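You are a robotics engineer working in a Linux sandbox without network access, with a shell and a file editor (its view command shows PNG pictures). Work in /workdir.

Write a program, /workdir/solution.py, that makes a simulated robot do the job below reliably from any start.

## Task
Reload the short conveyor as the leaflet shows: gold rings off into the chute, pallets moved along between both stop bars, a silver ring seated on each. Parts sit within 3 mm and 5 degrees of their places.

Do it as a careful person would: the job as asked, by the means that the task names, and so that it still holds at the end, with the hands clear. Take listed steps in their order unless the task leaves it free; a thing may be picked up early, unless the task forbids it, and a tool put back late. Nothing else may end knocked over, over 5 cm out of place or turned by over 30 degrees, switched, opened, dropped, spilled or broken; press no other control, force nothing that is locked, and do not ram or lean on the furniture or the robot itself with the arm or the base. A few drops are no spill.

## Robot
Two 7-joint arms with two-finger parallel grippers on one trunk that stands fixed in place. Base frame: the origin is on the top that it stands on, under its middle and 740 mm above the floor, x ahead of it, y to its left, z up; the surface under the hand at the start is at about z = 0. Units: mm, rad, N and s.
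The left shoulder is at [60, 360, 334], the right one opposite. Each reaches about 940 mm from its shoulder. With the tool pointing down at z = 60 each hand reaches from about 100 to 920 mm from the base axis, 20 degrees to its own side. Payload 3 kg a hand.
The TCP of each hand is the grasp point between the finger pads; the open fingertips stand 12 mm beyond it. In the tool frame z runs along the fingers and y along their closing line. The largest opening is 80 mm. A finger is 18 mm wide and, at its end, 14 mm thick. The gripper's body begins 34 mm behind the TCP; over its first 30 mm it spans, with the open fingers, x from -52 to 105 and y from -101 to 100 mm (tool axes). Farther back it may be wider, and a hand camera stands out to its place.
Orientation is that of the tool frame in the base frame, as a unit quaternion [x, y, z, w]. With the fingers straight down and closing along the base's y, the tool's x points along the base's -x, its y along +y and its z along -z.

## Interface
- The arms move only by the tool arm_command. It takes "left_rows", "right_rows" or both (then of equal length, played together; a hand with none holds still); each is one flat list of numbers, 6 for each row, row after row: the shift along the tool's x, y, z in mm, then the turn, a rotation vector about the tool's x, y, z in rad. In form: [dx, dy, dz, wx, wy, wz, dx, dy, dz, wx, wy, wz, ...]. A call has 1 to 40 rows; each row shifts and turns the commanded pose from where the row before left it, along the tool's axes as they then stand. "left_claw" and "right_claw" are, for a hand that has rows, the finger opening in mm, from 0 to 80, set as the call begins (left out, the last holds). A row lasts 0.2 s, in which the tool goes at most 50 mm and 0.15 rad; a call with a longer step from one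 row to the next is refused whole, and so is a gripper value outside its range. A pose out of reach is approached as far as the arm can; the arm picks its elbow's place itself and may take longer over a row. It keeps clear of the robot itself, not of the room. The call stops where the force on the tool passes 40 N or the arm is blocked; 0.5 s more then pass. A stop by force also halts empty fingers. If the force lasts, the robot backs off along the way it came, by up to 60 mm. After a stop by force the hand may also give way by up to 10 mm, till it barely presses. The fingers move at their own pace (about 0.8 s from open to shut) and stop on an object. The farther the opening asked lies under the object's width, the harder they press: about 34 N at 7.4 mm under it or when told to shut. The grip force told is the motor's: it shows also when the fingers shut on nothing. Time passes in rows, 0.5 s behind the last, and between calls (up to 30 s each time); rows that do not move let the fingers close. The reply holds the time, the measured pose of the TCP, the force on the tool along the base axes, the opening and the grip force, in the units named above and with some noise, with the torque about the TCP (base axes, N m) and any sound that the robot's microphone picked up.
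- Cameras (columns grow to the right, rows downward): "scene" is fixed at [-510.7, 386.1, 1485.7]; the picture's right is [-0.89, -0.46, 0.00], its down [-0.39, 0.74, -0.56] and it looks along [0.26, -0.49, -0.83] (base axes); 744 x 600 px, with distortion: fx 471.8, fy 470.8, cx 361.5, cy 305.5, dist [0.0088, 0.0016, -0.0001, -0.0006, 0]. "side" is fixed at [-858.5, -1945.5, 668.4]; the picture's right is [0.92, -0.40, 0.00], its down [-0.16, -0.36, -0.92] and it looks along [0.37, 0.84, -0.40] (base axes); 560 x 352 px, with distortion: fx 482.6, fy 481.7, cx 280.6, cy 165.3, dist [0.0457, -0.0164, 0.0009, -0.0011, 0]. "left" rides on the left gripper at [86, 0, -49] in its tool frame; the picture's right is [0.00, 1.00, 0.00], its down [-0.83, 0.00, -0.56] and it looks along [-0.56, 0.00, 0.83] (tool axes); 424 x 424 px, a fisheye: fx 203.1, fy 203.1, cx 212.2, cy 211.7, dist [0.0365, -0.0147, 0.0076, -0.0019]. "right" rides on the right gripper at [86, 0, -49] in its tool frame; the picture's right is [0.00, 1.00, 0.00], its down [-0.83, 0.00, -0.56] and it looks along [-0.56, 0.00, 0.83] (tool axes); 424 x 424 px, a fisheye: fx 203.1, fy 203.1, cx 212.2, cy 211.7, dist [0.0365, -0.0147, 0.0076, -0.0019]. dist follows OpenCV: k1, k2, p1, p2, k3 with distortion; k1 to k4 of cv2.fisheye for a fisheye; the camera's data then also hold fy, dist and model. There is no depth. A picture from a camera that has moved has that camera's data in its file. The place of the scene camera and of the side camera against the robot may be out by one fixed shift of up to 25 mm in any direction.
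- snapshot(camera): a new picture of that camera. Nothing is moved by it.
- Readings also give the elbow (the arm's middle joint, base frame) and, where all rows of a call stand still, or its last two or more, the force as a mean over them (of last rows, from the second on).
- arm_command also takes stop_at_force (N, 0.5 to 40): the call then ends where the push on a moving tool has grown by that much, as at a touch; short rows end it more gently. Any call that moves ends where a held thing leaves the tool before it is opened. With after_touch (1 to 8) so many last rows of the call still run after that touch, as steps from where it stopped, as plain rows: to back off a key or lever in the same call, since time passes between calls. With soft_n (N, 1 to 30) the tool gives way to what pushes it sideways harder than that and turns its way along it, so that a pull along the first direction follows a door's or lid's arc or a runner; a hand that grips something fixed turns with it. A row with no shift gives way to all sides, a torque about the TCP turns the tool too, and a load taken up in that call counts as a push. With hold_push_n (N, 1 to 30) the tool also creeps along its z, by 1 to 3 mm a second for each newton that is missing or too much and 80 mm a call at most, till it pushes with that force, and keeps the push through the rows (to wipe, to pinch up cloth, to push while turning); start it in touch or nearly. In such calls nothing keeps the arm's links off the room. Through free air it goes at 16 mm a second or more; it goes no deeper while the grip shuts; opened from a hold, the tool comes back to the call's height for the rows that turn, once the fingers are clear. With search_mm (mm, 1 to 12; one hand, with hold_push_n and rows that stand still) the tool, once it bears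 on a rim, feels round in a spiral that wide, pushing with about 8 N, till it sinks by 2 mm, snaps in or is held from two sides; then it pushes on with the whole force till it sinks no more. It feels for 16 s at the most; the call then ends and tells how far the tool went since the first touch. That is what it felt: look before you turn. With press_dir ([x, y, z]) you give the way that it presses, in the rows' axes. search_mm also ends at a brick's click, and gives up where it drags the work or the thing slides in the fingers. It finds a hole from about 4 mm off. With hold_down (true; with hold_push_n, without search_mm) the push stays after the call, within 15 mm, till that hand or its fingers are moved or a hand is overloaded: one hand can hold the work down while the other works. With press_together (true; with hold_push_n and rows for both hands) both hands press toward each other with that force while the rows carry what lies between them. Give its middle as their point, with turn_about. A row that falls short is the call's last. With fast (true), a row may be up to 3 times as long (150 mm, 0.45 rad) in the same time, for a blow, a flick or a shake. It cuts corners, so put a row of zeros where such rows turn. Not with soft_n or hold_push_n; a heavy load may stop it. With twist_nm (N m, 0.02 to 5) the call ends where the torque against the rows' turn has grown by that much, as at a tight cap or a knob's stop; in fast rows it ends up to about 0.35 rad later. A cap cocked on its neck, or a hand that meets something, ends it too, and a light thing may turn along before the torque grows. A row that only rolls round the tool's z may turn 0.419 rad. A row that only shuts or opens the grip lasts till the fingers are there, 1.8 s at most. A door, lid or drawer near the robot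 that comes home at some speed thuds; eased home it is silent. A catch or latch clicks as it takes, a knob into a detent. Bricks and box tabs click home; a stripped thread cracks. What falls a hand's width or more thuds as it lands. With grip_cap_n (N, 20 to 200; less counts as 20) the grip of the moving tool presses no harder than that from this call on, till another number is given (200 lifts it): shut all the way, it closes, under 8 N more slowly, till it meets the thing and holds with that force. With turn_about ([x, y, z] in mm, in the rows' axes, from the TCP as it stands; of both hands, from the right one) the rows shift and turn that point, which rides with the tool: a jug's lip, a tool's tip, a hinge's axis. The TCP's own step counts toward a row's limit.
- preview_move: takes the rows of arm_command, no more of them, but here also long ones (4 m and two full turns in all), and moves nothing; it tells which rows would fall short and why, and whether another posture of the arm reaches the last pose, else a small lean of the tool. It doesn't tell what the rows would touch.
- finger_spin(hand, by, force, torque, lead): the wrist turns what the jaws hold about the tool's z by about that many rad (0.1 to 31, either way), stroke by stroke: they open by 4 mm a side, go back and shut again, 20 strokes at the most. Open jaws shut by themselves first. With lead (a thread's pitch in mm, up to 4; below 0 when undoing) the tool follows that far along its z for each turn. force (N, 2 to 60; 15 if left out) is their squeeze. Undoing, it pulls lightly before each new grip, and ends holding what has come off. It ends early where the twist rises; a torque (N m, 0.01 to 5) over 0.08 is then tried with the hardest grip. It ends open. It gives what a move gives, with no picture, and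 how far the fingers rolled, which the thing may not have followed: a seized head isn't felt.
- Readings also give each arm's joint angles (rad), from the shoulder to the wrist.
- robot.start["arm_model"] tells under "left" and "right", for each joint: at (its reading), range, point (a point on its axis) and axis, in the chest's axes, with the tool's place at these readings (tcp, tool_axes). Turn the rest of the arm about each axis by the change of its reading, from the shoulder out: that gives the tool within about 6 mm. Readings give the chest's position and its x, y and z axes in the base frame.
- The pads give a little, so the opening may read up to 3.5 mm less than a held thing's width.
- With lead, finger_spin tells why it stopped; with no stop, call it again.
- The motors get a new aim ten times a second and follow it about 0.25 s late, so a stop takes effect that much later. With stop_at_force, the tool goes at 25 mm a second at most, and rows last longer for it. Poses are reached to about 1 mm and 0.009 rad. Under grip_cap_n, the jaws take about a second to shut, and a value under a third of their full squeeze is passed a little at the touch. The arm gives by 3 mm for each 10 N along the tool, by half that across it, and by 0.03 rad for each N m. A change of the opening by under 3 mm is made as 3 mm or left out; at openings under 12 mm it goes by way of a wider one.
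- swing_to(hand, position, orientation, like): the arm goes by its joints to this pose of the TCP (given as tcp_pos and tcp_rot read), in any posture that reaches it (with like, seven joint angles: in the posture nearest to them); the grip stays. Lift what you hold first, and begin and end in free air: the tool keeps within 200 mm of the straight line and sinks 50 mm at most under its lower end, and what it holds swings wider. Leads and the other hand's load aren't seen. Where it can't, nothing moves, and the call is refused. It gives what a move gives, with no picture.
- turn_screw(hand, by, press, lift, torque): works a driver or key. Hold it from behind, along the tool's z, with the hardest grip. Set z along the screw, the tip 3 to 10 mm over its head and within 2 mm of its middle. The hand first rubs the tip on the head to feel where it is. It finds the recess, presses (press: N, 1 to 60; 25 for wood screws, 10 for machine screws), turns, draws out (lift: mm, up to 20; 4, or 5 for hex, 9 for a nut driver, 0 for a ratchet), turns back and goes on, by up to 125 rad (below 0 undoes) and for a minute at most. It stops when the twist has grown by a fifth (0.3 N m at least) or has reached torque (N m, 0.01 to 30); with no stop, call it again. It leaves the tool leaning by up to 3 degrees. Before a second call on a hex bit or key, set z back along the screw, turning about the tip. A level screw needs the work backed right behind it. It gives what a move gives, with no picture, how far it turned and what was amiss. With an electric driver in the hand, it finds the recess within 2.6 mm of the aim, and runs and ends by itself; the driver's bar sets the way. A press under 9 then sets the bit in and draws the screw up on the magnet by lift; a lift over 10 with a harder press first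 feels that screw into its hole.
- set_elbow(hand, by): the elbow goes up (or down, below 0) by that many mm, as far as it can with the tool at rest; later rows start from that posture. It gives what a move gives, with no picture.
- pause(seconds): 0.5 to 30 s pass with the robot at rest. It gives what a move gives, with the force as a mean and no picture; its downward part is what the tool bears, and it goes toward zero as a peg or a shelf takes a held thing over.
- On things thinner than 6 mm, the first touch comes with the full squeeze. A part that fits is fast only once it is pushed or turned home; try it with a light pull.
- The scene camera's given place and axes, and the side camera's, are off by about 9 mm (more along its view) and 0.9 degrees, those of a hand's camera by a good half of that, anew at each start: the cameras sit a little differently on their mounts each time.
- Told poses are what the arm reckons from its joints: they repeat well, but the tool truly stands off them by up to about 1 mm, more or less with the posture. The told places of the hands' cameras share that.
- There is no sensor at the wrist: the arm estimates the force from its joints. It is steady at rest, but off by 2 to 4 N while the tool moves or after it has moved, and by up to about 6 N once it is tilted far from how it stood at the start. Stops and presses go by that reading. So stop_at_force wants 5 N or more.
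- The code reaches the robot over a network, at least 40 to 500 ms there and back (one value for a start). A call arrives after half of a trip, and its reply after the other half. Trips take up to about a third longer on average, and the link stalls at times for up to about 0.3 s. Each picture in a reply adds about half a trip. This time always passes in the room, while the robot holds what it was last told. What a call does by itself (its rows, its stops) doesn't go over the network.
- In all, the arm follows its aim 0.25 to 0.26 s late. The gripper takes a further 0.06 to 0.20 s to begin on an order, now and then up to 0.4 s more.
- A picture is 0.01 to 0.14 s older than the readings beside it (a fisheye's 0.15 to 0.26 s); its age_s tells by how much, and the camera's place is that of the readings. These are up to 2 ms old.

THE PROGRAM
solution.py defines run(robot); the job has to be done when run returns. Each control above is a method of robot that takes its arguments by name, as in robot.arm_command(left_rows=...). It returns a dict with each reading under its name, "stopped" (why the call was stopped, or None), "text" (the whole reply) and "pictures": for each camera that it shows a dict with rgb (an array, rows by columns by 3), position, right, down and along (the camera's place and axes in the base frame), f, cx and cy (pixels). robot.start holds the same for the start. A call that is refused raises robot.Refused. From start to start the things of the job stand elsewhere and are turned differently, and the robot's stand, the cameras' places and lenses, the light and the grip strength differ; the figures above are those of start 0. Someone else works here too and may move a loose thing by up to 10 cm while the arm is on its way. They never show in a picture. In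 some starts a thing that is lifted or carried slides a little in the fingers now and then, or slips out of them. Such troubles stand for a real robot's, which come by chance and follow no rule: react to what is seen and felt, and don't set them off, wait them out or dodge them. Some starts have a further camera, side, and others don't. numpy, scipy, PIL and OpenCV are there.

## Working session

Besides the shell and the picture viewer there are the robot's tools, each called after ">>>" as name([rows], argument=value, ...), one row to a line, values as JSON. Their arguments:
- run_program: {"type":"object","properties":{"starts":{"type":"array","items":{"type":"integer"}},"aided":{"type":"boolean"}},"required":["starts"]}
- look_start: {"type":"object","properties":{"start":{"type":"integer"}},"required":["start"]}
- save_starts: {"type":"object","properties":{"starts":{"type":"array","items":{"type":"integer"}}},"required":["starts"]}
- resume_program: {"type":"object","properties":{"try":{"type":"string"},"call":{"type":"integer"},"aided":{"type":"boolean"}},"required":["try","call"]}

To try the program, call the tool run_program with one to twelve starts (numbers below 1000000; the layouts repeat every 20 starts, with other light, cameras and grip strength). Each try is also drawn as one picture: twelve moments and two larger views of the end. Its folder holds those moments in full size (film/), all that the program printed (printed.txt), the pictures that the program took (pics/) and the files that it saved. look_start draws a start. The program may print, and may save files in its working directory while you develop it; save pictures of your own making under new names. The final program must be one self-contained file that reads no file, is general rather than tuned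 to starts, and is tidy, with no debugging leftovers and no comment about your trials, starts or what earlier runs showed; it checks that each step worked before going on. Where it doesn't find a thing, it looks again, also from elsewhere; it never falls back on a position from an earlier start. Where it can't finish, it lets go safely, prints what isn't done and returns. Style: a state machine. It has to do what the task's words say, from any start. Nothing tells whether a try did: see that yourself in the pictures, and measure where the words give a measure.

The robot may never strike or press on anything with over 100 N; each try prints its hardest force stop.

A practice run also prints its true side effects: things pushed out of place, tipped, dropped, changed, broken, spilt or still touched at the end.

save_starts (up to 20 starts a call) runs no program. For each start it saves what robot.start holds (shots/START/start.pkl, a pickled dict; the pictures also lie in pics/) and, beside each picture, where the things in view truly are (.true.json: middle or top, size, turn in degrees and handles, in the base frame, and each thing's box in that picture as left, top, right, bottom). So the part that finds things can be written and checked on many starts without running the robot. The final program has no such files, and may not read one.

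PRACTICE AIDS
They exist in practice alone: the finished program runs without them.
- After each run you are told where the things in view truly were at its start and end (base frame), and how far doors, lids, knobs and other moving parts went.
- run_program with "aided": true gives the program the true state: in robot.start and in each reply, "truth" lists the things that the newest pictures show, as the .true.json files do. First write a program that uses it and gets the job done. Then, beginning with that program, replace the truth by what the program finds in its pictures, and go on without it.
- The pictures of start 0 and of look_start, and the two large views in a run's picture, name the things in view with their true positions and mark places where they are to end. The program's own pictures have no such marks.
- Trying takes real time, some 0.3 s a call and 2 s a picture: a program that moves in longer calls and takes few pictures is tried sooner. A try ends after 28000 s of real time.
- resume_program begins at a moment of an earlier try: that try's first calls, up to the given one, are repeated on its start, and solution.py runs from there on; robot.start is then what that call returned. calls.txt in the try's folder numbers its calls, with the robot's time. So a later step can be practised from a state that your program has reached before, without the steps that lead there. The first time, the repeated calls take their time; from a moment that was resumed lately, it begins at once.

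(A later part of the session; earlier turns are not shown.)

View /workdir/runs/026_start110/film.png

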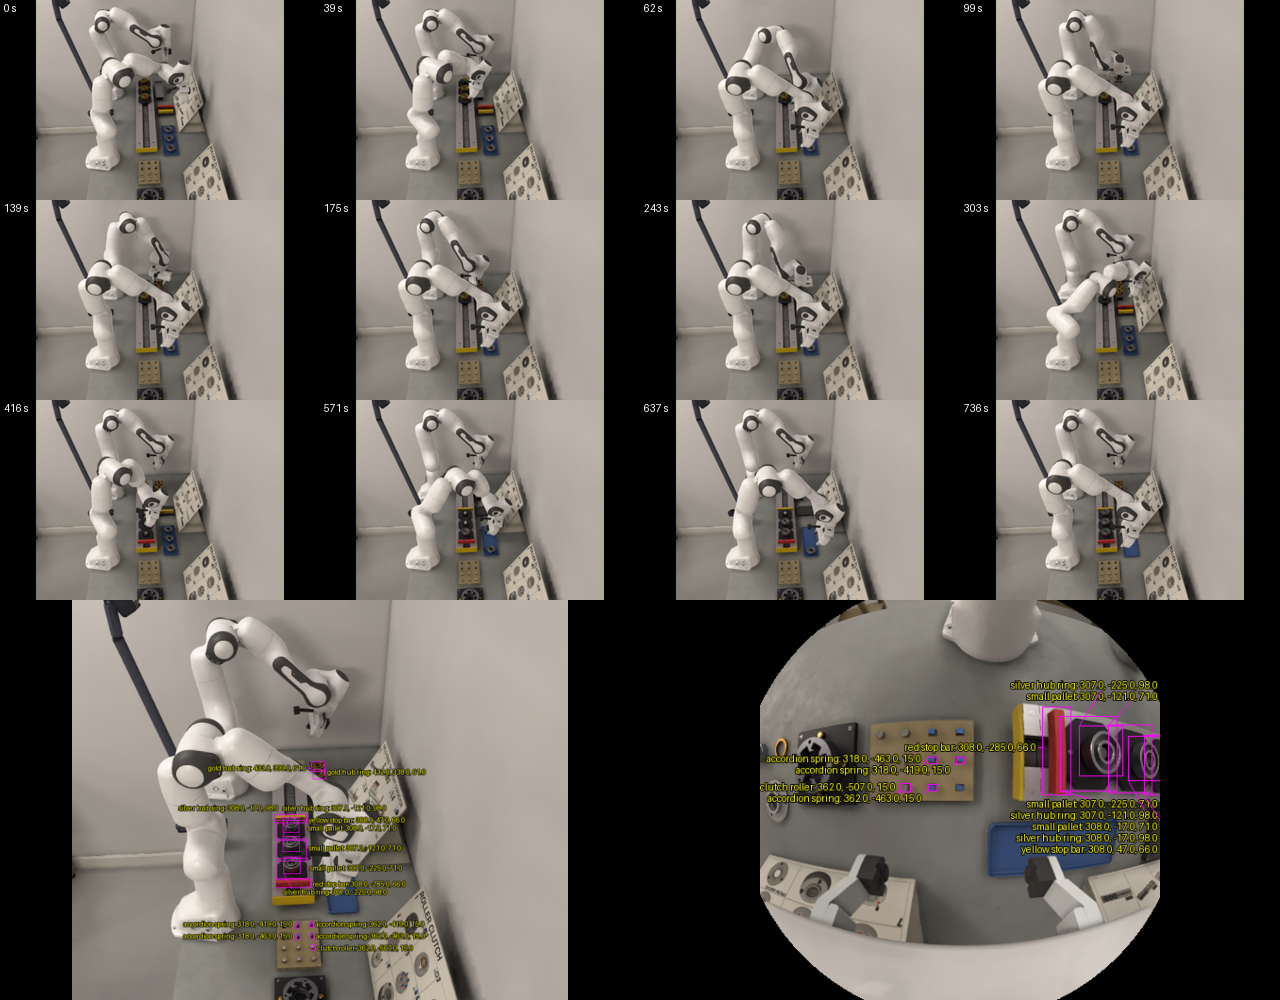

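>>> run_program(starts=[200,203,204,205,206,208,209,211,212,213,214,216])

```text
start 200: the program ran to its end; ended at 716 s after 610 calls; force stops 0; side effects: none; picture: runs/027_start200/film.png
truly, at the start (base frame, mm): gold hub ring middle [308.0, 175.0, 98.0], turned 180.0 degrees; small pallet middle [308.0, 175.0, 71.0], turned -90.0 degrees; silver hub ring middle [474.0, -139.0, 15.0], turned 178.0 degrees; gold hub ring middle [308.0, 285.0, 98.0], turned 180.0 degrees; small pallet middle [308.0, 285.0, 71.0], turned -90.0 degrees; silver hub ring middle [471.0, -229.0, 15.0], turned 178.0 degrees; gold hub ring middle [310.0, 399.0, 98.0], turned 180.0 degrees; small pallet middle [310.0, 399.0, 71.0], turned -90.0 degrees; silver hub ring middle [469.0, -319.0, 15.0], turned 178.0 degrees; red stop bar middle [468.0, 118.0, 24.0], turned -90.0 degrees; yellow stop bar middle [468.0, 62.0, 24.0], turned -90.0 degrees; blank tray middle [471.0, -229.0, 6.0], turned -92.0 degrees; conveyor leaflet middle [648.0, 45.0, 133.0], turned -91.0 degrees; accordion spring middle [362.0, -419.0, 15.0], turned -90.0 degrees; accordion spring middle [318.0, -419.0, 15.0], turned -90.0 degrees; accordion spring middle [362.0, -463.0, 15.0], turned -90.0 degrees
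truly, at the end (base frame, mm): gold hub ring middle [433.0, 277.0, 61.0], turned 90.0 degrees; small pallet middle [307.0, -225.0, 71.0], turned -90.0 degrees; silver hub ring middle [308.0, -121.0, 98.0], turned 178.0 degrees; gold hub ring middle [433.0, 336.0, 61.0], turned 90.0 degrees; small pallet middle [308.0, -121.0, 71.0], turned -90.0 degrees; silver hub ring middle [307.0, -225.0, 98.0], turned 179.0 degrees; gold hub ring middle [433.0, 400.0, 61.0], turned -60.0 degrees; small pallet middle [309.0, -17.0, 71.0], turned -90.0 degrees; silver hub ring middle [309.0, -17.0, 98.0], turned 180.0 degrees; red stop bar middle [308.0, -285.0, 66.0], turned -90.0 degrees; yellow stop bar middle [308.0, 47.0, 66.0], turned -90.0 degrees; accordion spring middle [362.0, -419.0, 15.0], turned -90.0 degrees; accordion spring middle [362.0, -463.0, 15.0], turned -90.0 degrees; accordion spring middle [318.0, -419.0, 15.0], turned -90.0 degrees; accordion spring middle [318.0, -463.0, 15.0], turned -90.0 degrees; clutch roller middle [362.0, -507.0, 15.0], turned -180.0 degrees
The conveyor is reloaded.

start 203: the program ran to its end; ended at 1330 s after 999 calls; force stops 0; side effects: none; picture: runs/027_start203/film.png
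truly, at the start (base frame, mm): gold hub ring middle [308.0, 75.0, 98.0], turned 180.0 degrees; small pallet middle [308.0, 75.0, 71.0], turned -90.0 degrees; silver hub ring middle [420.0, -164.0, 15.0], turned -169.0 degrees; gold hub ring middle [308.0, 185.0, 98.0], turned 180.0 degrees; small pallet middle [308.0, 185.0, 71.0], turned -90.0 degrees; silver hub ring middle [437.0, -252.0, 15.0], turned -169.0 degrees; gold hub ring middle [308.0, 295.0, 98.0], turned 180.0 degrees; small pallet middle [308.0, 295.0, 71.0], turned -90.0 degrees; silver hub ring middle [455.0, -340.0, 15.0], turned -169.0 degrees; red stop bar middle [468.0, 18.0, 24.0], turned -90.0 degrees; yellow stop bar middle [468.0, -38.0, 24.0], turned -90.0 degrees; conveyor leaflet middle [642.0, -40.0, 133.0], turned -90.0 degrees; blank tray middle [437.0, -252.0, 6.0], turned -79.0 degrees
truly, at the end (base frame, mm): gold hub ring middle [433.0, 176.0, 61.0], turned -4.0 degrees; small pallet middle [308.0, -325.0, 71.0], turned -90.0 degrees; silver hub ring middle [308.0, -221.0, 98.0], turned -171.0 degrees; gold hub ring middle [434.0, 237.0, 61.0], turned 91.0 degrees; small pallet middle [308.0, -221.0, 71.0], turned -90.0 degrees; silver hub ring middle [308.0, -115.0, 98.0], turned -168.0 degrees; gold hub ring middle [434.0, 299.0, 61.0], turned 90.0 degrees; small pallet middle [308.0, -115.0, 71.0], turned -90.0 degrees; silver hub ring middle [308.0, -325.0, 98.0], turned -168.0 degrees; red stop bar middle [308.0, -385.0, 66.0], turned -90.0 degrees; yellow stop bar middle [308.0, -53.0, 66.0], turned -90.0 degrees; accordion spring middle [362.0, -519.0, 15.0], turned -90.0 degrees; accordion spring middle [318.0, -519.0, 15.0], turned -90.0 degrees; accordion spring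 middle [362.0, -563.0, 15.0], turned -90.0 degrees; accordion spring middle [274.0, -519.0, 15.0], turned -90.0 degrees; accordion spring middle [318.0, -563.0, 15.0], turned -90.0 degrees
gold ring 3 into the chute: the part slipped out
The conveyor is reloaded.

start 204: the program ran to its end; ended at 761 s after 653 calls; force stops 0; side effects: none; picture: runs/027_start204/film.png
truly, at the start (base frame, mm): gold hub ring middle [258.0, 125.0, 98.0], turned 180.0 degrees; small pallet middle [258.0, 125.0, 71.0], turned -90.0 degrees; silver hub ring middle [385.0, -154.0, 15.0], turned -175.0 degrees; gold hub ring middle [258.0, 235.0, 98.0], turned 180.0 degrees; small pallet middle [258.0, 235.0, 71.0], turned -90.0 degrees; silver hub ring middle [393.0, -243.0, 15.0], turned -175.0 degrees; gold hub ring middle [258.0, 345.0, 98.0], turned 180.0 degrees; small pallet middle [258.0, 345.0, 71.0], turned -90.0 degrees; silver hub ring middle [401.0, -333.0, 15.0], turned -175.0 degrees; red stop bar middle [418.0, 68.0, 24.0], turned -90.0 degrees; yellow stop bar middle [418.0, 12.0, 24.0], turned -90.0 degrees; conveyor leaflet middle [596.0, -28.0, 133.0], turned -89.0 degrees; blank tray middle [393.0, -243.0, 6.0], turned -85.0 degrees; accordion spring middle [312.0, -469.0, 15.0], turned -90.0 degrees; accordion spring middle [268.0, -469.0, 15.0], turned -90.0 degrees
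truly, at the end (base frame, mm): gold hub ring middle [383.0, 228.0, 61.0], turned 90.0 degrees; small pallet middle [258.0, -274.0, 71.0], turned -90.0 degrees; silver hub ring middle [258.0, -171.0, 98.0], turned -175.0 degrees; gold hub ring middle [382.0, 287.0, 61.0], turned 90.0 degrees; small pallet middle [258.0, -170.0, 71.0], turned -90.0 degrees; silver hub ring middle [258.0, -275.0, 98.0], turned -174.0 degrees; gold hub ring middle [384.0, 348.0, 61.0], turned 90.0 degrees; small pallet middle [258.0, -65.0, 71.0], turned -90.0 degrees; silver hub ring middle [258.0, -65.0, 98.0], turned -174.0 degrees; red stop bar middle [258.0, -335.0, 66.0], turned -90.0 degrees; yellow stop bar middle [258.0, -3.0, 66.0], turned -90.0 degrees; accordion spring middle [312.0, -469.0, 15.0], turned -90.0 degrees; accordion spring middle [312.0, -513.0, 15.0], turned -90.0 degrees; accordion spring middle [268.0, -469.0, 15.0], turned -90.0 degrees; accordion spring middle [268.0, -513.0, 15.0], turned -90.0 degrees; clutch roller middle [312.0, -557.0, 15.0], turned -180.0 degrees
The conveyor is reloaded.

start 205: the program ran to its end; ended at 973 s after 621 calls; force stops 0; side effects: none; picture: runs/027_start205/film.png
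truly, at the start (base frame, mm): gold hub ring middle [258.0, 125.0, 98.0], turned 180.0 degrees; small pallet middle [258.0, 125.0, 71.0], turned -90.0 degrees; silver hub ring middle [392.0, -159.0, 15.0], turned -179.0 degrees; gold hub ring middle [258.0, 235.0, 98.0], turned 180.0 degrees; small pallet middle [258.0, 235.0, 71.0], turned -90.0 degrees; silver hub ring middle [394.0, -249.0, 15.0], turned -179.0 degrees; gold hub ring middle [258.0, 345.0, 98.0], turned 180.0 degrees; small pallet middle [258.0, 345.0, 71.0], turned -90.0 degrees; silver hub ring middle [396.0, -339.0, 15.0], turned -179.0 degrees; red stop bar middle [418.0, 68.0, 24.0], turned -90.0 degrees; yellow stop bar middle [418.0, 12.0, 24.0], turned -90.0 degrees; conveyor leaflet middle [590.0, -1.0, 133.0], turned -90.0 degrees; blank tray middle [394.0, -249.0, 6.0], turned -89.0 degrees
truly, at the end (base frame, mm): gold hub ring middle [383.0, 226.0, 61.0], turned 90.0 degrees; small pallet middle [258.0, -274.0, 71.0], turned -90.0 degrees; silver hub ring middle [258.0, -171.0, 98.0], turned -179.0 degrees; gold hub ring middle [383.0, 287.0, 61.0], turned 90.0 degrees; small pallet middle [258.0, -170.0, 71.0], turned -90.0 degrees; silver hub ring middle [258.0, -274.0, 98.0], turned -178.0 degrees; gold hub ring middle [384.0, 348.0, 61.0], turned 90.0 degrees; small pallet middle [257.0, -66.0, 71.0], turned -91.0 degrees; silver hub ring middle [257.0, -66.0, 98.0], turned -179.0 degrees; red stop bar middle [258.0, -335.0, 66.0], turned -90.0 degrees; yellow stop bar middle [258.0, -2.0, 66.0], turned -90.0 degrees; accordion spring middle [312.0, -469.0, 15.0], turned -90.0 degrees; accordion spring middle [312.0, -513.0, 15.0], turned -90.0 degrees; accordion spring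 middle [268.0, -469.0, 15.0], turned -90.0 degrees; accordion spring middle [268.0, -513.0, 15.0], turned -90.0 degrees; clutch roller middle [312.0, -557.0, 15.0], turned -180.0 degrees
The conveyor is reloaded.

start 206: the program ran to its end; ended at 691 s after 641 calls; force stops 0; side effects: none; picture: runs/027_start206/film.png
truly, at the start (base frame, mm): gold hub ring middle [258.0, 175.0, 98.0], turned 180.0 degrees; small pallet middle [258.0, 175.0, 71.0], turned -90.0 degrees; silver hub ring middle [408.0, -40.0, 15.0], turned 179.0 degrees; gold hub ring middle [258.0, 285.0, 98.0], turned 180.0 degrees; small pallet middle [258.0, 285.0, 71.0], turned -90.0 degrees; silver hub ring middle [406.0, -130.0, 15.0], turned 179.0 degrees; gold hub ring middle [258.0, 395.0, 98.0], turned 180.0 degrees; small pallet middle [258.0, 395.0, 71.0], turned -90.0 degrees; silver hub ring middle [404.0, -220.0, 15.0], turned 179.0 degrees; red stop bar middle [418.0, 118.0, 24.0], turned -90.0 degrees; yellow stop bar middle [418.0, 62.0, 24.0], turned -90.0 degrees; conveyor leaflet middle [593.0, 53.0, 133.0], turned -91.0 degrees; blank tray middle [406.0, -130.0, 6.0], turned -91.0 degrees
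truly, at the end (base frame, mm): gold hub ring middle [383.0, 276.0, 61.0], turned 90.0 degrees; small pallet middle [258.0, -225.0, 71.0], turned -90.0 degrees; silver hub ring middle [257.0, -17.0, 98.0], turned 179.0 degrees; gold hub ring middle [382.0, 337.0, 61.0], turned 90.0 degrees; small pallet middle [257.0, -121.0, 71.0], turned -90.0 degrees; silver hub ring middle [257.0, -121.0, 98.0], turned 180.0 degrees; gold hub ring middle [383.0, 398.0, 61.0], turned -60.0 degrees; small pallet middle [257.0, -17.0, 71.0], turned -90.0 degrees; silver hub ring middle [258.0, -225.0, 98.0], turned 180.0 degrees; red stop bar middle [258.0, -285.0, 66.0], turned -90.0 degrees; yellow stop bar middle [258.0, 48.0, 66.0], turned -90.0 degrees; accordion spring middle [312.0, -419.0, 15.0], turned -90.0 degrees; accordion spring middle [312.0, -463.0, 15.0], turned -90.0 degrees; clutch roller middle [312.0, -507.0, 15.0], turned -180.0 degrees; accordion spring middle [268.0, -419.0, 15.0], turned -90.0 degrees; accordion spring middle [268.0, -463.0, 15.0], turned -90.0 degrees
The conveyor is reloaded.

start 208: the program ran to its end; ended at 780 s after 654 calls; force stops 0; side effects: none; picture: runs/027_start208/film.png
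truly, at the start (base frame, mm): gold hub ring middle [308.0, 75.0, 98.0], turned 180.0 degrees; small pallet middle [308.0, 75.0, 71.0], turned -90.0 degrees; silver hub ring middle [446.0, -124.0, 15.0], turned -173.0 degrees; gold hub ring middle [308.0, 185.0, 98.0], turned 180.0 degrees; small pallet middle [308.0, 185.0, 71.0], turned -90.0 degrees; silver hub ring middle [457.0, -213.0, 15.0], turned -173.0 degrees; gold hub ring middle [308.0, 295.0, 98.0], turned 180.0 degrees; small pallet middle [308.0, 295.0, 71.0], turned -90.0 degrees; silver hub ring middle [467.0, -303.0, 15.0], turned -173.0 degrees; red stop bar middle [468.0, 18.0, 24.0], turned -90.0 degrees; yellow stop bar middle [468.0, -38.0, 24.0], turned -90.0 degrees; conveyor leaflet middle [650.0, -28.0, 133.0], turned -89.0 degrees; blank tray middle [457.0, -213.0, 6.0], turned -83.0 degrees
truly, at the end (base frame, mm): gold hub ring middle [433.0, 177.0, 61.0], turned 90.0 degrees; small pallet middle [308.0, -324.0, 71.0], turned -90.0 degrees; silver hub ring middle [307.0, -116.0, 98.0], turned -174.0 degrees; gold hub ring middle [432.0, 237.0, 61.0], turned 90.0 degrees; small pallet middle [308.0, -220.0, 71.0], turned -90.0 degrees; silver hub ring middle [308.0, -220.0, 98.0], turned -174.0 degrees; gold hub ring middle [434.0, 298.0, 61.0], turned 90.0 degrees; small pallet middle [307.0, -116.0, 71.0], turned -90.0 degrees; silver hub ring middle [308.0, -323.0, 98.0], turned -173.0 degrees; red stop bar middle [308.0, -385.0, 66.0], turned -90.0 degrees; yellow stop bar middle [308.0, -52.0, 66.0], turned -90.0 degrees; accordion spring middle [362.0, -519.0, 15.0], turned -90.0 degrees; accordion spring middle [318.0, -519.0, 15.0], turned -90.0 degrees; accordion spring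 middle [362.0, -563.0, 15.0], turned -90.0 degrees; accordion spring middle [274.0, -519.0, 15.0], turned -90.0 degrees; accordion spring middle [318.0, -563.0, 15.0], turned -90.0 degrees
The conveyor is reloaded.

start 209: the program ran to its end; ended at 928 s after 635 calls; force stops 0; side effects: none; picture: runs/027_start209/film.png
truly, at the start (base frame, mm): gold hub ring middle [308.0, 75.0, 98.0], turned 180.0 degrees; small pallet middle [308.0, 75.0, 71.0], turned -90.0 degrees; silver hub ring middle [415.0, -161.0, 15.0], turned -166.0 degrees; gold hub ring middle [308.0, 185.0, 98.0], turned 180.0 degrees; small pallet middle [308.0, 185.0, 71.0], turned -90.0 degrees; silver hub ring middle [436.0, -249.0, 15.0], turned -166.0 degrees; gold hub ring middle [308.0, 295.0, 98.0], turned 180.0 degrees; small pallet middle [308.0, 295.0, 71.0], turned -90.0 degrees; silver hub ring middle [458.0, -336.0, 15.0], turned -166.0 degrees; red stop bar middle [468.0, 18.0, 24.0], turned -90.0 degrees; yellow stop bar middle [468.0, -38.0, 24.0], turned -90.0 degrees; blank tray middle [436.0, -249.0, 6.0], turned -76.0 degrees; conveyor leaflet middle [649.0, -40.0, 133.0], turned -90.0 degrees; accordion spring middle [362.0, -519.0, 15.0], turned -90.0 degrees; accordion spring middle [318.0, -519.0, 15.0], turned -90.0 degrees; accordion spring middle [362.0, -563.0, 15.0], turned -90.0 degrees
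truly, at the end (base frame, mm): gold hub ring middle [432.0, 177.0, 61.0], turned 90.0 degrees; small pallet middle [308.0, -326.0, 71.0], turned -90.0 degrees; silver hub ring middle [307.0, -222.0, 98.0], turned -164.0 degrees; gold hub ring middle [434.0, 236.0, 61.0], turned 91.0 degrees; small pallet middle [307.0, -222.0, 71.0], turned -90.0 degrees; silver hub ring middle [307.0, -325.0, 98.0], turned -167.0 degrees; gold hub ring middle [433.0, 298.0, 61.0], turned -61.0 degrees; small pallet middle [308.0, -118.0, 71.0], turned -90.0 degrees; silver hub ring middle [308.0, -118.0, 98.0], turned -166.0 degrees; red stop bar middle [308.0, -386.0, 66.0], turned -90.0 degrees; yellow stop bar middle [308.0, -53.0, 66.0], turned -90.0 degrees; accordion spring middle [362.0, -519.0, 15.0], turned -90.0 degrees; accordion spring middle [318.0, -519.0, 15.0], turned -90.0 degrees; accordion spring middle [362.0, -563.0, 15.0], turned -90.0 degrees; accordion spring middle [274.0, -519.0, 15.0], turned -90.0 degrees; accordion spring middle [318.0, -563.0, 15.0], turned -90.0 degrees
silver ring onto pallet 2: the part slipped out
The conveyor is reloaded.

start 211: the program ran to its end; ended at 643 s after 562 calls; force stops 0; side effects: none; picture: runs/027_start211/film.png
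truly, at the start (base frame, mm): gold hub ring middle [258.0, 175.0, 98.0], turned 180.0 degrees; small pallet middle [258.0, 175.0, 71.0], turned -90.0 degrees; silver hub ring middle [413.0, -137.0, 15.0], turned 175.0 degrees; gold hub ring middle [258.0, 285.0, 98.0], turned 180.0 degrees; small pallet middle [258.0, 285.0, 71.0], turned -90.0 degrees; silver hub ring middle [405.0, -227.0, 15.0], turned 175.0 degrees; gold hub ring middle [258.0, 395.0, 98.0], turned 180.0 degrees; small pallet middle [258.0, 395.0, 71.0], turned -90.0 degrees; silver hub ring middle [398.0, -317.0, 15.0], turned 175.0 degrees; red stop bar middle [418.0, 118.0, 24.0], turned -90.0 degrees; yellow stop bar middle [418.0, 62.0, 24.0], turned -90.0 degrees; conveyor leaflet middle [600.0, 41.0, 133.0], turned -90.0 degrees; blank tray middle [405.0, -227.0, 6.0], turned -95.0 degrees
truly, at the end (base frame, mm): gold hub ring middle [384.0, 277.0, 61.0], turned 89.0 degrees; small pallet middle [257.0, -225.0, 71.0], turned -90.0 degrees; silver hub ring middle [257.0, -121.0, 98.0], turned 176.0 degrees; gold hub ring middle [383.0, 337.0, 61.0], turned 90.0 degrees; small pallet middle [257.0, -121.0, 71.0], turned -90.0 degrees; silver hub ring middle [257.0, -225.0, 98.0], turned 176.0 degrees; gold hub ring middle [383.0, 398.0, 61.0], turned 90.0 degrees; small pallet middle [256.0, -16.0, 71.0], turned -90.0 degrees; silver hub ring middle [256.0, -16.0, 98.0], turned 175.0 degrees; red stop bar middle [258.0, -285.0, 66.0], turned -90.0 degrees; yellow stop bar middle [258.0, 47.0, 66.0], turned -90.0 degrees; accordion spring middle [312.0, -419.0, 15.0], turned -90.0 degrees; accordion spring middle [312.0, -463.0, 15.0], turned -90.0 degrees; clutch roller middle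 [312.0, -507.0, 15.0], turned 180.0 degrees; accordion spring middle [268.0, -419.0, 15.0], turned -90.0 degrees; accordion spring middle [268.0, -463.0, 15.0], turned -90.0 degrees
The conveyor is reloaded.

start 212: the program ran to its end; ended at 750 s after 605 calls; force stops 0; side effects: none; picture: runs/027_start212/film.png
truly, at the start (base frame, mm): gold hub ring middle [308.0, 75.0, 98.0], turned 180.0 degrees; small pallet middle [308.0, 75.0, 71.0], turned -90.0 degrees; silver hub ring middle [419.0, -119.0, 15.0], turned -170.0 degrees; gold hub ring middle [308.0, 185.0, 98.0], turned 180.0 degrees; small pallet middle [308.0, 185.0, 71.0], turned -90.0 degrees; silver hub ring middle [434.0, -208.0, 15.0], turned -170.0 degrees; gold hub ring middle [308.0, 295.0, 98.0], turned 180.0 degrees; small pallet middle [308.0, 295.0, 71.0], turned -90.0 degrees; silver hub ring middle [449.0, -297.0, 15.0], turned -170.0 degrees; red stop bar middle [468.0, 18.0, 24.0], turned -90.0 degrees; yellow stop bar middle [468.0, -38.0, 24.0], turned -90.0 degrees; conveyor leaflet middle [642.0, -40.0, 133.0], turned -90.0 degrees; blank tray middle [434.0, -208.0, 6.0], turned -80.0 degrees
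truly, at the end (base frame, mm): gold hub ring middle [433.0, 176.0, 61.0], turned 91.0 degrees; small pallet middle [308.0, -325.0, 71.0], turned -90.0 degrees; silver hub ring middle [308.0, -118.0, 98.0], turned -170.0 degrees; gold hub ring middle [433.0, 237.0, 61.0], turned 90.0 degrees; small pallet middle [309.0, -221.0, 71.0], turned -90.0 degrees; silver hub ring middle [308.0, -222.0, 98.0], turned -171.0 degrees; gold hub ring middle [433.0, 298.0, 61.0], turned -60.0 degrees; small pallet middle [307.0, -117.0, 71.0], turned -90.0 degrees; silver hub ring middle [308.0, -326.0, 98.0], turned -170.0 degrees; red stop bar middle [308.0, -385.0, 66.0], turned -90.0 degrees; yellow stop bar middle [308.0, -52.0, 66.0], turned -90.0 degrees; accordion spring middle [362.0, -519.0, 15.0], turned -90.0 degrees; accordion spring middle [318.0, -519.0, 15.0], turned -90.0 degrees; accordion spring middle [362.0, -563.0, 15.0], turned -90.0 degrees; accordion spring middle [274.0, -519.0, 15.0], turned -90.0 degrees; accordion spring middle [318.0, -563.0, 15.0], turned -90.0 degrees
The conveyor is reloaded.

start 213: the program ran to its end; ended at 714 s after 579 calls; force stops 0; side effects: none; picture: runs/027_start213/film.png
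truly, at the start (base frame, mm): gold hub ring middle [258.0, 125.0, 98.0], turned 180.0 degrees; small pallet middle [258.0, 125.0, 71.0], turned -90.0 degrees; silver hub ring middle [380.0, -148.0, 15.0], turned -172.0 degrees; gold hub ring middle [258.0, 235.0, 98.0], turned 180.0 degrees; small pallet middle [258.0, 235.0, 71.0], turned -90.0 degrees; silver hub ring middle [392.0, -237.0, 15.0], turned -172.0 degrees; gold hub ring middle [258.0, 345.0, 98.0], turned 180.0 degrees; small pallet middle [258.0, 345.0, 71.0], turned -90.0 degrees; silver hub ring middle [404.0, -326.0, 15.0], turned -172.0 degrees; red stop bar middle [418.0, 68.0, 24.0], turned -90.0 degrees; yellow stop bar middle [418.0, 12.0, 24.0], turned -90.0 degrees; conveyor leaflet middle [590.0, 15.0, 133.0], turned -90.0 degrees; blank tray middle [392.0, -237.0, 6.0], turned -82.0 degrees; accordion spring middle [312.0, -469.0, 15.0], turned -90.0 degrees
truly, at the end (base frame, mm): gold hub ring middle [383.0, 225.0, 61.0], turned 90.0 degrees; small pallet middle [257.0, -275.0, 71.0], turned -90.0 degrees; silver hub ring middle [257.0, -169.0, 98.0], turned -173.0 degrees; gold hub ring middle [383.0, 287.0, 61.0], turned 90.0 degrees; small pallet middle [258.0, -169.0, 71.0], turned -90.0 degrees; silver hub ring middle [257.0, -275.0, 98.0], turned -173.0 degrees; gold hub ring middle [382.0, 349.0, 61.0], turned 89.0 degrees; small pallet middle [258.0, -65.0, 71.0], turned -90.0 degrees; silver hub ring middle [258.0, -65.0, 98.0], turned -172.0 degrees; red stop bar middle [258.0, -335.0, 66.0], turned -90.0 degrees; yellow stop bar middle [258.0, -3.0, 66.0], turned -90.0 degrees; accordion spring middle [312.0, -469.0, 15.0], turned -90.0 degrees; accordion spring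 middle [312.0, -513.0, 15.0], turned -90.0 degrees; accordion spring middle [268.0, -469.0, 15.0], turned -90.0 degrees; accordion spring middle [268.0, -513.0, 15.0], turned -90.0 degrees; clutch roller middle [312.0, -557.0, 15.0], turned 180.0 degrees
The conveyor is reloaded.

start 214: the program ran to its end; ended at 659 s after 600 calls; force stops 0; side effects: none; picture: runs/027_start214/film.png
truly, at the start (base frame, mm): gold hub ring middle [258.0, 75.0, 98.0], turned 180.0 degrees; small pallet middle [258.0, 75.0, 71.0], turned -90.0 degrees; silver hub ring middle [424.0, -120.0, 15.0], turned 179.0 degrees; gold hub ring middle [258.0, 185.0, 98.0], turned 180.0 degrees; small pallet middle [258.0, 185.0, 71.0], turned -90.0 degrees; silver hub ring middle [422.0, -210.0, 15.0], turned 179.0 degrees; gold hub ring middle [258.0, 295.0, 98.0], turned 180.0 degrees; small pallet middle [258.0, 295.0, 71.0], turned -90.0 degrees; silver hub ring middle [420.0, -300.0, 15.0], turned 179.0 degrees; red stop bar middle [418.0, 18.0, 24.0], turned -90.0 degrees; yellow stop bar middle [418.0, -38.0, 24.0], turned -90.0 degrees; conveyor leaflet middle [591.0, -13.0, 133.0], turned -90.0 degrees; blank tray middle [422.0, -210.0, 6.0], turned -91.0 degrees
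truly, at the end (base frame, mm): gold hub ring middle [382.0, 176.0, 61.0], turned 90.0 degrees; small pallet middle [258.0, -324.0, 71.0], turned -90.0 degrees; silver hub ring middle [258.0, -116.0, 98.0], turned -180.0 degrees; gold hub ring middle [382.0, 237.0, 61.0], turned 90.0 degrees; small pallet middle [259.0, -220.0, 71.0], turned -90.0 degrees; silver hub ring middle [259.0, -220.0, 98.0], turned -180.0 degrees; gold hub ring middle [383.0, 297.0, 61.0], turned 90.0 degrees; small pallet middle [258.0, -116.0, 71.0], turned -90.0 degrees; silver hub ring middle [258.0, -324.0, 98.0], turned 179.0 degrees; red stop bar middle [258.0, -385.0, 66.0], turned -90.0 degrees; yellow stop bar middle [258.0, -52.0, 66.0], turned -90.0 degrees; accordion spring middle [312.0, -519.0, 15.0], turned -90.0 degrees; accordion spring middle [268.0, -519.0, 15.0], turned -90.0 degrees; accordion spring middle [312.0, -563.0, 15.0], turned -90.0 degrees; accordion spring middle [268.0, -563.0, 15.0], turned -90.0 degrees; accordion spring middle [224.0, -519.0, 15.0], turned -90.0 degrees
red stop bar into its holes: the part slipped out
The conveyor is reloaded.

start 216: the program ran to its end; ended at 665 s after 550 calls; force stops 0; side effects: none; picture: runs/027_start216/film.png
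truly, at the start (base frame, mm): gold hub ring middle [308.0, 75.0, 98.0], turned 180.0 degrees; small pallet middle [308.0, 75.0, 71.0], turned -90.0 degrees; silver hub ring middle [471.0, -242.0, 15.0], turned -179.0 degrees; gold hub ring middle [308.0, 185.0, 98.0], turned 180.0 degrees; small pallet middle [308.0, 185.0, 71.0], turned -90.0 degrees; silver hub ring middle [473.0, -332.0, 15.0], turned -179.0 degrees; gold hub ring middle [308.0, 295.0, 98.0], turned 180.0 degrees; small pallet middle [308.0, 295.0, 71.0], turned -90.0 degrees; silver hub ring middle [475.0, -422.0, 15.0], turned -179.0 degrees; red stop bar middle [468.0, 18.0, 24.0], turned -90.0 degrees; yellow stop bar middle [468.0, -38.0, 24.0], turned -90.0 degrees; conveyor leaflet middle [642.0, -40.0, 133.0], turned -90.0 degrees; blank tray middle [473.0, -332.0, 6.0], turned -89.0 degrees
truly, at the end (base frame, mm): gold hub ring middle [432.0, 176.0, 61.0], turned 90.0 degrees; small pallet middle [307.0, -325.0, 71.0], turned -90.0 degrees; silver hub ring middle [309.0, -221.0, 98.0], turned -180.0 degrees; gold hub ring middle [432.0, 237.0, 61.0], turned 90.0 degrees; small pallet middle [309.0, -221.0, 71.0], turned -90.0 degrees; silver hub ring middle [307.0, -325.0, 98.0], turned -180.0 degrees; gold hub ring middle [432.0, 297.0, 61.0], turned 90.0 degrees; small pallet middle [308.0, -117.0, 71.0], turned -90.0 degrees; silver hub ring middle [308.0, -117.0, 98.0], turned -179.0 degrees; red stop bar middle [308.0, -385.0, 66.0], turned -90.0 degrees; yellow stop bar middle [308.0, -53.0, 66.0], turned -90.0 degrees; accordion spring middle [362.0, -519.0, 15.0], turned -90.0 degrees; accordion spring middle [318.0, -519.0, 15.0], turned -90.0 degrees; blank tray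 middle [473.0, -330.0, 6.0], turned -89.0 degrees; accordion spring middle [362.0, -563.0, 15.0], turned -90.0 degrees; accordion spring middle [274.0, -519.0, 15.0], turned -90.0 degrees
The conveyor is reloaded.
```

```bash
cd /workdir; for d in runs/026_* runs/027_*; do echo "$d: $(grep -E 'check [012] ->' $d/log.txt | grep miss | sed 's/  */ /g' | sed -E 's/.*check ([0-9]) -> ([A-Z]+) L[0-9]+ miss (\[[^]]*\]).*/\1\2\3/' | sed 's/CHECK/ /; s/FIND/F/' | tr '\n' ' ')"; done
```

```text
runs/026_start101: 0 [ 1.2 -0.3 -0.1] 1 [ 0.7 -0.4 -0.2] 2 [ 1.2 0.2 -0.8] 0 [ 1.2 -0.1 0.5] 1 [ 1. -0.7 0.1] 2 [ 1.2 -0.2 -0.4] 
runs/026_start102: 0 [ 1.2 -0.8 -0.3] 1 [ 0.5 -0.9 -0.4] 2 [ 0.6 0.2 -0.3] 0 [ 1.2 -1. -0.2] 1 [ 0.3 -1.1 0.2] 2 [ 0.6 0.3 -0.5] 
runs/026_start107: 0 [0.1 1.6 0.3] 1 [-0.9 -0. 0.1] 2 [0.3 0.8 0.5] 0 [ 0. 1.1 -0.2] 1 [-0.8 -0.2 0.3] 2 [0.2 0.3 0.5] 0 [-0. 1.4 -0.5] 1 [-0.9 -0. 0.1] 2 [0.5 0.7 0.3] 
runs/026_start110: 0F[ 1.9 -0.5 -0.9] 0 [-0.8 0.3 -0.9] 1 [-0.2 -1.1 -0.6] 2 [ 0.4 0.2 -0.3] 0 [-0.6 0.3 -1.2] 1 [ 0.1 -0.9 -0.5] 2 [ 0.3 0. -0.6] 
runs/026_start115: 0 [ 0.2 0.7 -0.5] 1 [ 0.7 -0.2 -0.5] 2 [-0.8 -0.5 -0.3] 0 [ 0.6 0.5 -0.3] 1 [ 0.7 -0. -0.2] 2 [-0.8 -0.7 -0.5] 
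runs/026_start117: 0 [-0.7 -0.3 -0.5] 1 [-0.5 1.1 -0.5] 2 [-0.2 0.2 -0.5] 0 [-0.6 -0.4 -0.2] 1 [-0.4 1.2 0. ] 2 [-0.1 -0.1 -0.6] 
runs/026_start118: 0F[ 1.9 -0.4 -0.8] 0 [ 0. 0.5 -0.4] 1 [-0.4 -1.1 -0.5] 2 [ 0.8 1.4 -0.3] 0 [ 0.2 0.2 -0.6] 1 [-0.2 -1.1 -0.1] 2 [ 0.8 1.6 -0.1] 
runs/026_start119: 0 [ 0.8 -1.3 -0.1] 1 [ 0.4 -0.7 -0.4] 2 [0.6 0.6 0.3] 0 [ 0.4 -1.5 -0.2] 1 [ 0.4 -0.5 -0.1] 2 [0.6 0.3 0.1] 0 [ 0.4 -1.6 -0.1] 1 [ 0.5 -0.6 -0.1] 2 [0.4 0.3 0.3] 
runs/027_start200: 0F[ 1.8 -0.9 -0.3] 0 [-1.9 0.1 -0.6] 1 [ 1. 0.2 -0.1] 2 [-0.3 -0.1 -0.4] 0 [-1.8 0. 0.2] 1 [0.5 0.4 0.2] 2 [-0.3 -0. -0.2] 
runs/027_start203: 0 [-0.7 0.4 -0. ] 1 [-0.1 0.3 -0.2] 2 [0.5 0. 0.3] 0 [-0.7 0.7 0. ] 1 [-0.1 0.8 0.3] 2 [0.9 0.1 0.1] 0 [-1.1 0.7 0. ] 1 [-0.3 0.7 0.6] 2 [0.8 0.1 0.3] 
runs/027_start204: 0 [-0.3 1.2 -1. ] 1 [ 0.4 -0.5 -1.1] 2 [-0.9 0.2 -1. ] 0 [-0.2 1. -0.3] 1 [ 0.2 -0.5 -0.7] 2 [-1. -0.1 -1.4] 0 [-0.1 1.5 0. ] 1 [ 0.3 -0.7 -0.5] 2 [-1. 0. -1.6] 
runs/027_start205: 0 [-0.7 0.9 -0.7] 1 [ 0.1 -0.5 -0.1] 2 [ 0.9 -0.6 0. ] 0 [-0.6 0.5 -0.3] 1 [ 0.3 -0.5 0. ] 2 [ 0.8 -0.6 0.3] 0 [-0.8 0.6 -0.4] 1 [ 0.3 -0.4 0.2] 2 [ 1. -0.6 -0.2] 
runs/027_start206: 0F[ 1.5 -1.4 0.1] 0 [-0.1 0. -0.3] 1 [ 0.3 -0.8 -0.1] 2 [ 0.5 -0. 0.3] 0 [ 0. -0. -0.4] 1 [ 0. -0.8 0.7] 2 [0.3 0.2 0.6] 
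runs/027_start208: 0 [ 0.2 0.9 -0.8] 1 [ 0.6 -0.6 -0.7] 2 [-0.7 0.3 -0.6] 0 [ 0.3 0.8 -0.1] 1 [ 0.8 -0.3 -0.3] 2 [-0.6 0.2 -0.8] 0 [ 0.2 0.7 -0.3] 1 [ 0.4 -0.4 -0.3] 2 [-0.4 0.2 -0.5] 
runs/027_start209: 0F[ 2.1 -1.1 -0.5] 0 [-0.2 -0.4 -0.4] 1 [ 1.1 1.1 -0. ] 2 [-0.2 -0.9 0.5] 0 [-0.3 -0.4 0.1] 1 [1.3 1.2 0.1] 2 [-0.3 -0.8 0.3] 
runs/027_start211: 0 [-0. 0.2 -0.4] 1 [ 0.6 -0.3 -1.3] 2 [-0.2 0.6 -0.1] 0 [-0. -0.1 -0.8] 1 [ 0.8 -0.1 -0.9] 2 [-0.4 0.9 0.6] 
runs/027_start212: 0F[ 1.9 -1.9 -0.4] 0 [-0.2 0.1 -0.5] 1 [ 0.8 0.4 -0.2] 2 [ 0.3 0.7 -0.1] 0 [-0.3 -0.1 0.1] 1 [ 0.5 0.3 -0.3] 2 [ 0.2 0.8 -0.1] 
runs/027_start213: 0 [-1.6 -0.2 -0.2] 1 [ 0.5 0.3 -0.2] 2 [ 1.3 -0. -0.6] 0 [-1.7 -0.5 -0.2] 1 [0.5 0.2 0.1] 2 [ 1.1 -0.2 -0.2] 
runs/027_start214: 0 [0.7 0.8 0.1] 1 [-0.1 -0.4 0.3] 2 [ 0.5 -0.3 0.2] 0 [0.5 0.7 0.4] 1 [-0.4 -0.4 0.6] 2 [ 0.5 -0.6 0.6] 
runs/027_start216: 0 [ 0.9 -0.8 -0.4] 1 [ 0.2 -0.4 -0.5] 2 [ 0.3 -0.3 0.3] 0 [ 1. -1.1 -0.2] 1 [ 0.5 -0.5 0.1] 2 [ 0.1 -0.3 -0.2] 
```

```bash
cd /workdir && cat runs/027_start203/log.txt | sed 's/  */ /g' | cut -c1-170 | sed -n '1,75p'
```

```text
[0] survey 0 -> CALIBRATE L1 
[12] calibrate 0 -> FIND_CHUTE L14 left [ 1.8 2.9 -6.1] [308.2 -38.8 0.5] 0.04 right [-1.4 -2.5 -7.6] [307.6 -39.4 -0.2] 0.04
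[76] find_chute 0 -> CHECK L15 [308.2 -39.3 0.5] 0.05
[81] check 0 -> FIND L16 
[84] find 0 -> GRASP L20 gold [ 0.3 334.1 108.5] tilt 0 yaw -0 roll 0 
[100] grasp 0 -> CARRY L21 gold [ -0.1 334.3 108.5] tilt 0 yaw -0 roll 0 tcp-top [0.5 0. 1.7] w 56.5
[112] carry 0 -> SEAT L21 
 held moved [0. 0. 0.8] tilt 0.3 over goal [-0.1 0.1 34.5] w 56.5
[118] seat 0 -> CHECK L22 
[128] check 0 -> CHECK L23 miss [-0.7 0.4 -0. ] tilt 0.0 
[131] check 1 -> FIND L24 
[134] find 1 -> GRASP L28 gold [ 0.2 224.6 108.2] tilt 0 yaw -1 roll 0 
[151] grasp 1 -> CARRY L29 gold [ -0.4 224.5 108.5] tilt 0 yaw -1 roll 0 tcp-top [ 0.1 -0.4 1.6] w 56.5
[165] carry 1 -> SEAT L29 
 held moved [0. 0. 1.1] tilt 0.3 over goal [ 0.2 -0.7 35.3] w 56.5
[170] seat 1 -> CHECK L30 
[180] check 1 -> CHECK L31 miss [-0.1 0.3 -0.2] tilt 0.0 
[183] check 2 -> FIND L32 
[186] find 2 -> GRASP L36 gold [ 0.1 114.6 107.9] tilt 0 yaw -0 roll 0 
[204] grasp 2 -> CARRY L37 gold [ -0.3 114.6 107.5] tilt 0 yaw -0 roll 0 tcp-top [ 0.3 -0.2 1.5] w 56.5
[216] carry 2 EXC Slipped tool [365.2 122.2 133.8] w 0.0 look 37
gold ring 3 into the chute: the part slipped out
[220] recover 2 -> CHECK L37 
[226] check 2 -> FIND L38 
[231] find 2 -> TOPPLE L56 gold [117.2 136.4 28. ] tilt 0 yaw 83 roll 90 
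 feel 8 left [-20.4 2.4 1.4] F [0.1, 2.2, 2.5] stop
[311] topple 2 -> CHECK L56 
[321] check 2 -> FIND L57 
[328] find 2 -> TOPPLE L68 gold [117.6 135.6 28.4] tilt 0 yaw 85 roll 90 
 feel 12 left [-1. 0.4 3.2] F [1.6, 2.2, 1.4] stop
 feel 8 left [-21.8 2.3 2.7] F [1.0, 1.5, -0.6] stop
[377] topple 2 -> CHECK L68 
[387] check 2 -> FIND L69 
[394] find 2 -> TOPPLE L80 gold [117.8 135.5 28.1] tilt 0 yaw 85 roll 90 
 feel 8 left [-23.8 2.4 1.5] F [-0.6, 1.2, 5.0] stop
[443] topple 2 -> CHECK L80 
[452] check 2 -> FIND L81 
[459] find 2 -> TOPPLE L92 gold [117.7 135.5 28.5] tilt 0 yaw 86 roll 90 
[509] topple 2 -> CHECK L92 
[520] check 2 -> FIND L93 
[527] find 2 -> GRASP L97 gold [135.6 133.2 21. ] tilt 0 yaw -0 roll 180 
[544] grasp 2 -> DRAG L97 gold [135.6 133.2 21. ] tilt 0 yaw -0 roll 180 tcp-top [ 37.4 -69.5 113.4] w 79.9
 feel 6 left [-0.6 -0.4 6.5] F [0.8, 1.4, 1.9] stop
 press {} moved [15.1 -0.7 0. ] F [-1.8, 1.8, 7.9]
[544] drag 2 -> CHECK L97 
[557] check 2 -> FIND L98 
[561] find 2 -> GRASP L102 gold [150.8 132.2 20.9] tilt 0 yaw -0 roll 180 
[578] grasp 2 -> CARRY L103 gold [150.7 132.1 21. ] tilt 0 yaw -45 roll 180 tcp-top [-0.3 0.2 4.1] w 57.1
[595] carry 2 -> SEAT L103 
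 held moved [ 0. 0. -9.3] tilt 0.1 over goal [ 0.4 -0.2 25.3] w 56.3
 feel 8 left [0.5 0.2 5.2] F [0.2, 0.5, -3.5] stop
 held moved [ 0. 0. -3.6] tilt 0.1 over goal [ 0.1 -0.4 -0.3] w 56.3
[602] seat 2 -> CHECK L105 
[616] check 2 -> FIND L106 
[621] find 2 -> GRASP L110 gold [ 43.9 -119.5 80.8] tilt 0 yaw 0 roll 180 
[638] grasp 2 -> FLIP L110 gold [ 43.9 -119.5 80.8] tilt 0 yaw 0 roll 180 tcp-top [ 37.6 -69.5 65.8] w 79.9
 feel 6 left [ 0.4 -0.2 1.7] F [0.5, 3.0, -2.1] stop
[638] flip 2 -> CHECK L111 gold [ 43.7 -119.8 80.7] tilt 0 yaw -30 roll 180 
[673] check 2 -> FIND L112 
[677] find 2 -> GRASP L116 gold [ 40.5 -116.5 81.1] tilt 0 yaw 0 roll 0 
[694] grasp 2 -> CARRY L117 gold [ 40.3 -116.7 79.6] tilt 0 yaw 0 roll 0 tcp-top [0.1 0.1 1.6] w 57.8
[707] carry 2 -> SEAT L117 
 held moved [0. 0. 2.4] tilt 0.3 over goal [-0.4 -0.2 35.7] w 57.8
[713] seat 2 -> CHECK L118 
[724] check 2 -> CHECK L119 miss [0.5 0. 0.3] tilt 0.0 
[727] check 3 -> FIND L120 
[736] find 3 -> GRASP L124 red [160.2 58.3 41.6] tilt 0 yaw -0 roll 0 
[751] grasp 3 -> CARRY L125 red [160. 58.2 42.1] tilt 0 yaw -0 roll 0 tcp-top [-0. 0.2 -2.9] w 15.8
[768] carry 3 -> SEAT L125 
 held moved [ 0. 0. -0.9] tilt 0.1 over goal [-0.4 0.1 33.8] w 15.8
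[777] seat 3 -> CHECK L126 
[788] check 3 -> CHECK L127 miss [ 0.7 0.2 -0.7] tilt 0.0 
[790] check 4 -> FIND L128 
[800] find 4 -> GRASP L130 pallet [ 0.4 335.3 74. ] tilt 0 yaw 0 roll 0 
[808] grasp 4 -> SLIDE L131 pallet [ 0.3 335.2 74. ] tilt 0 yaw 0 roll 0 tcp-top [-0.4 0.3 30.4] w 22.0
```

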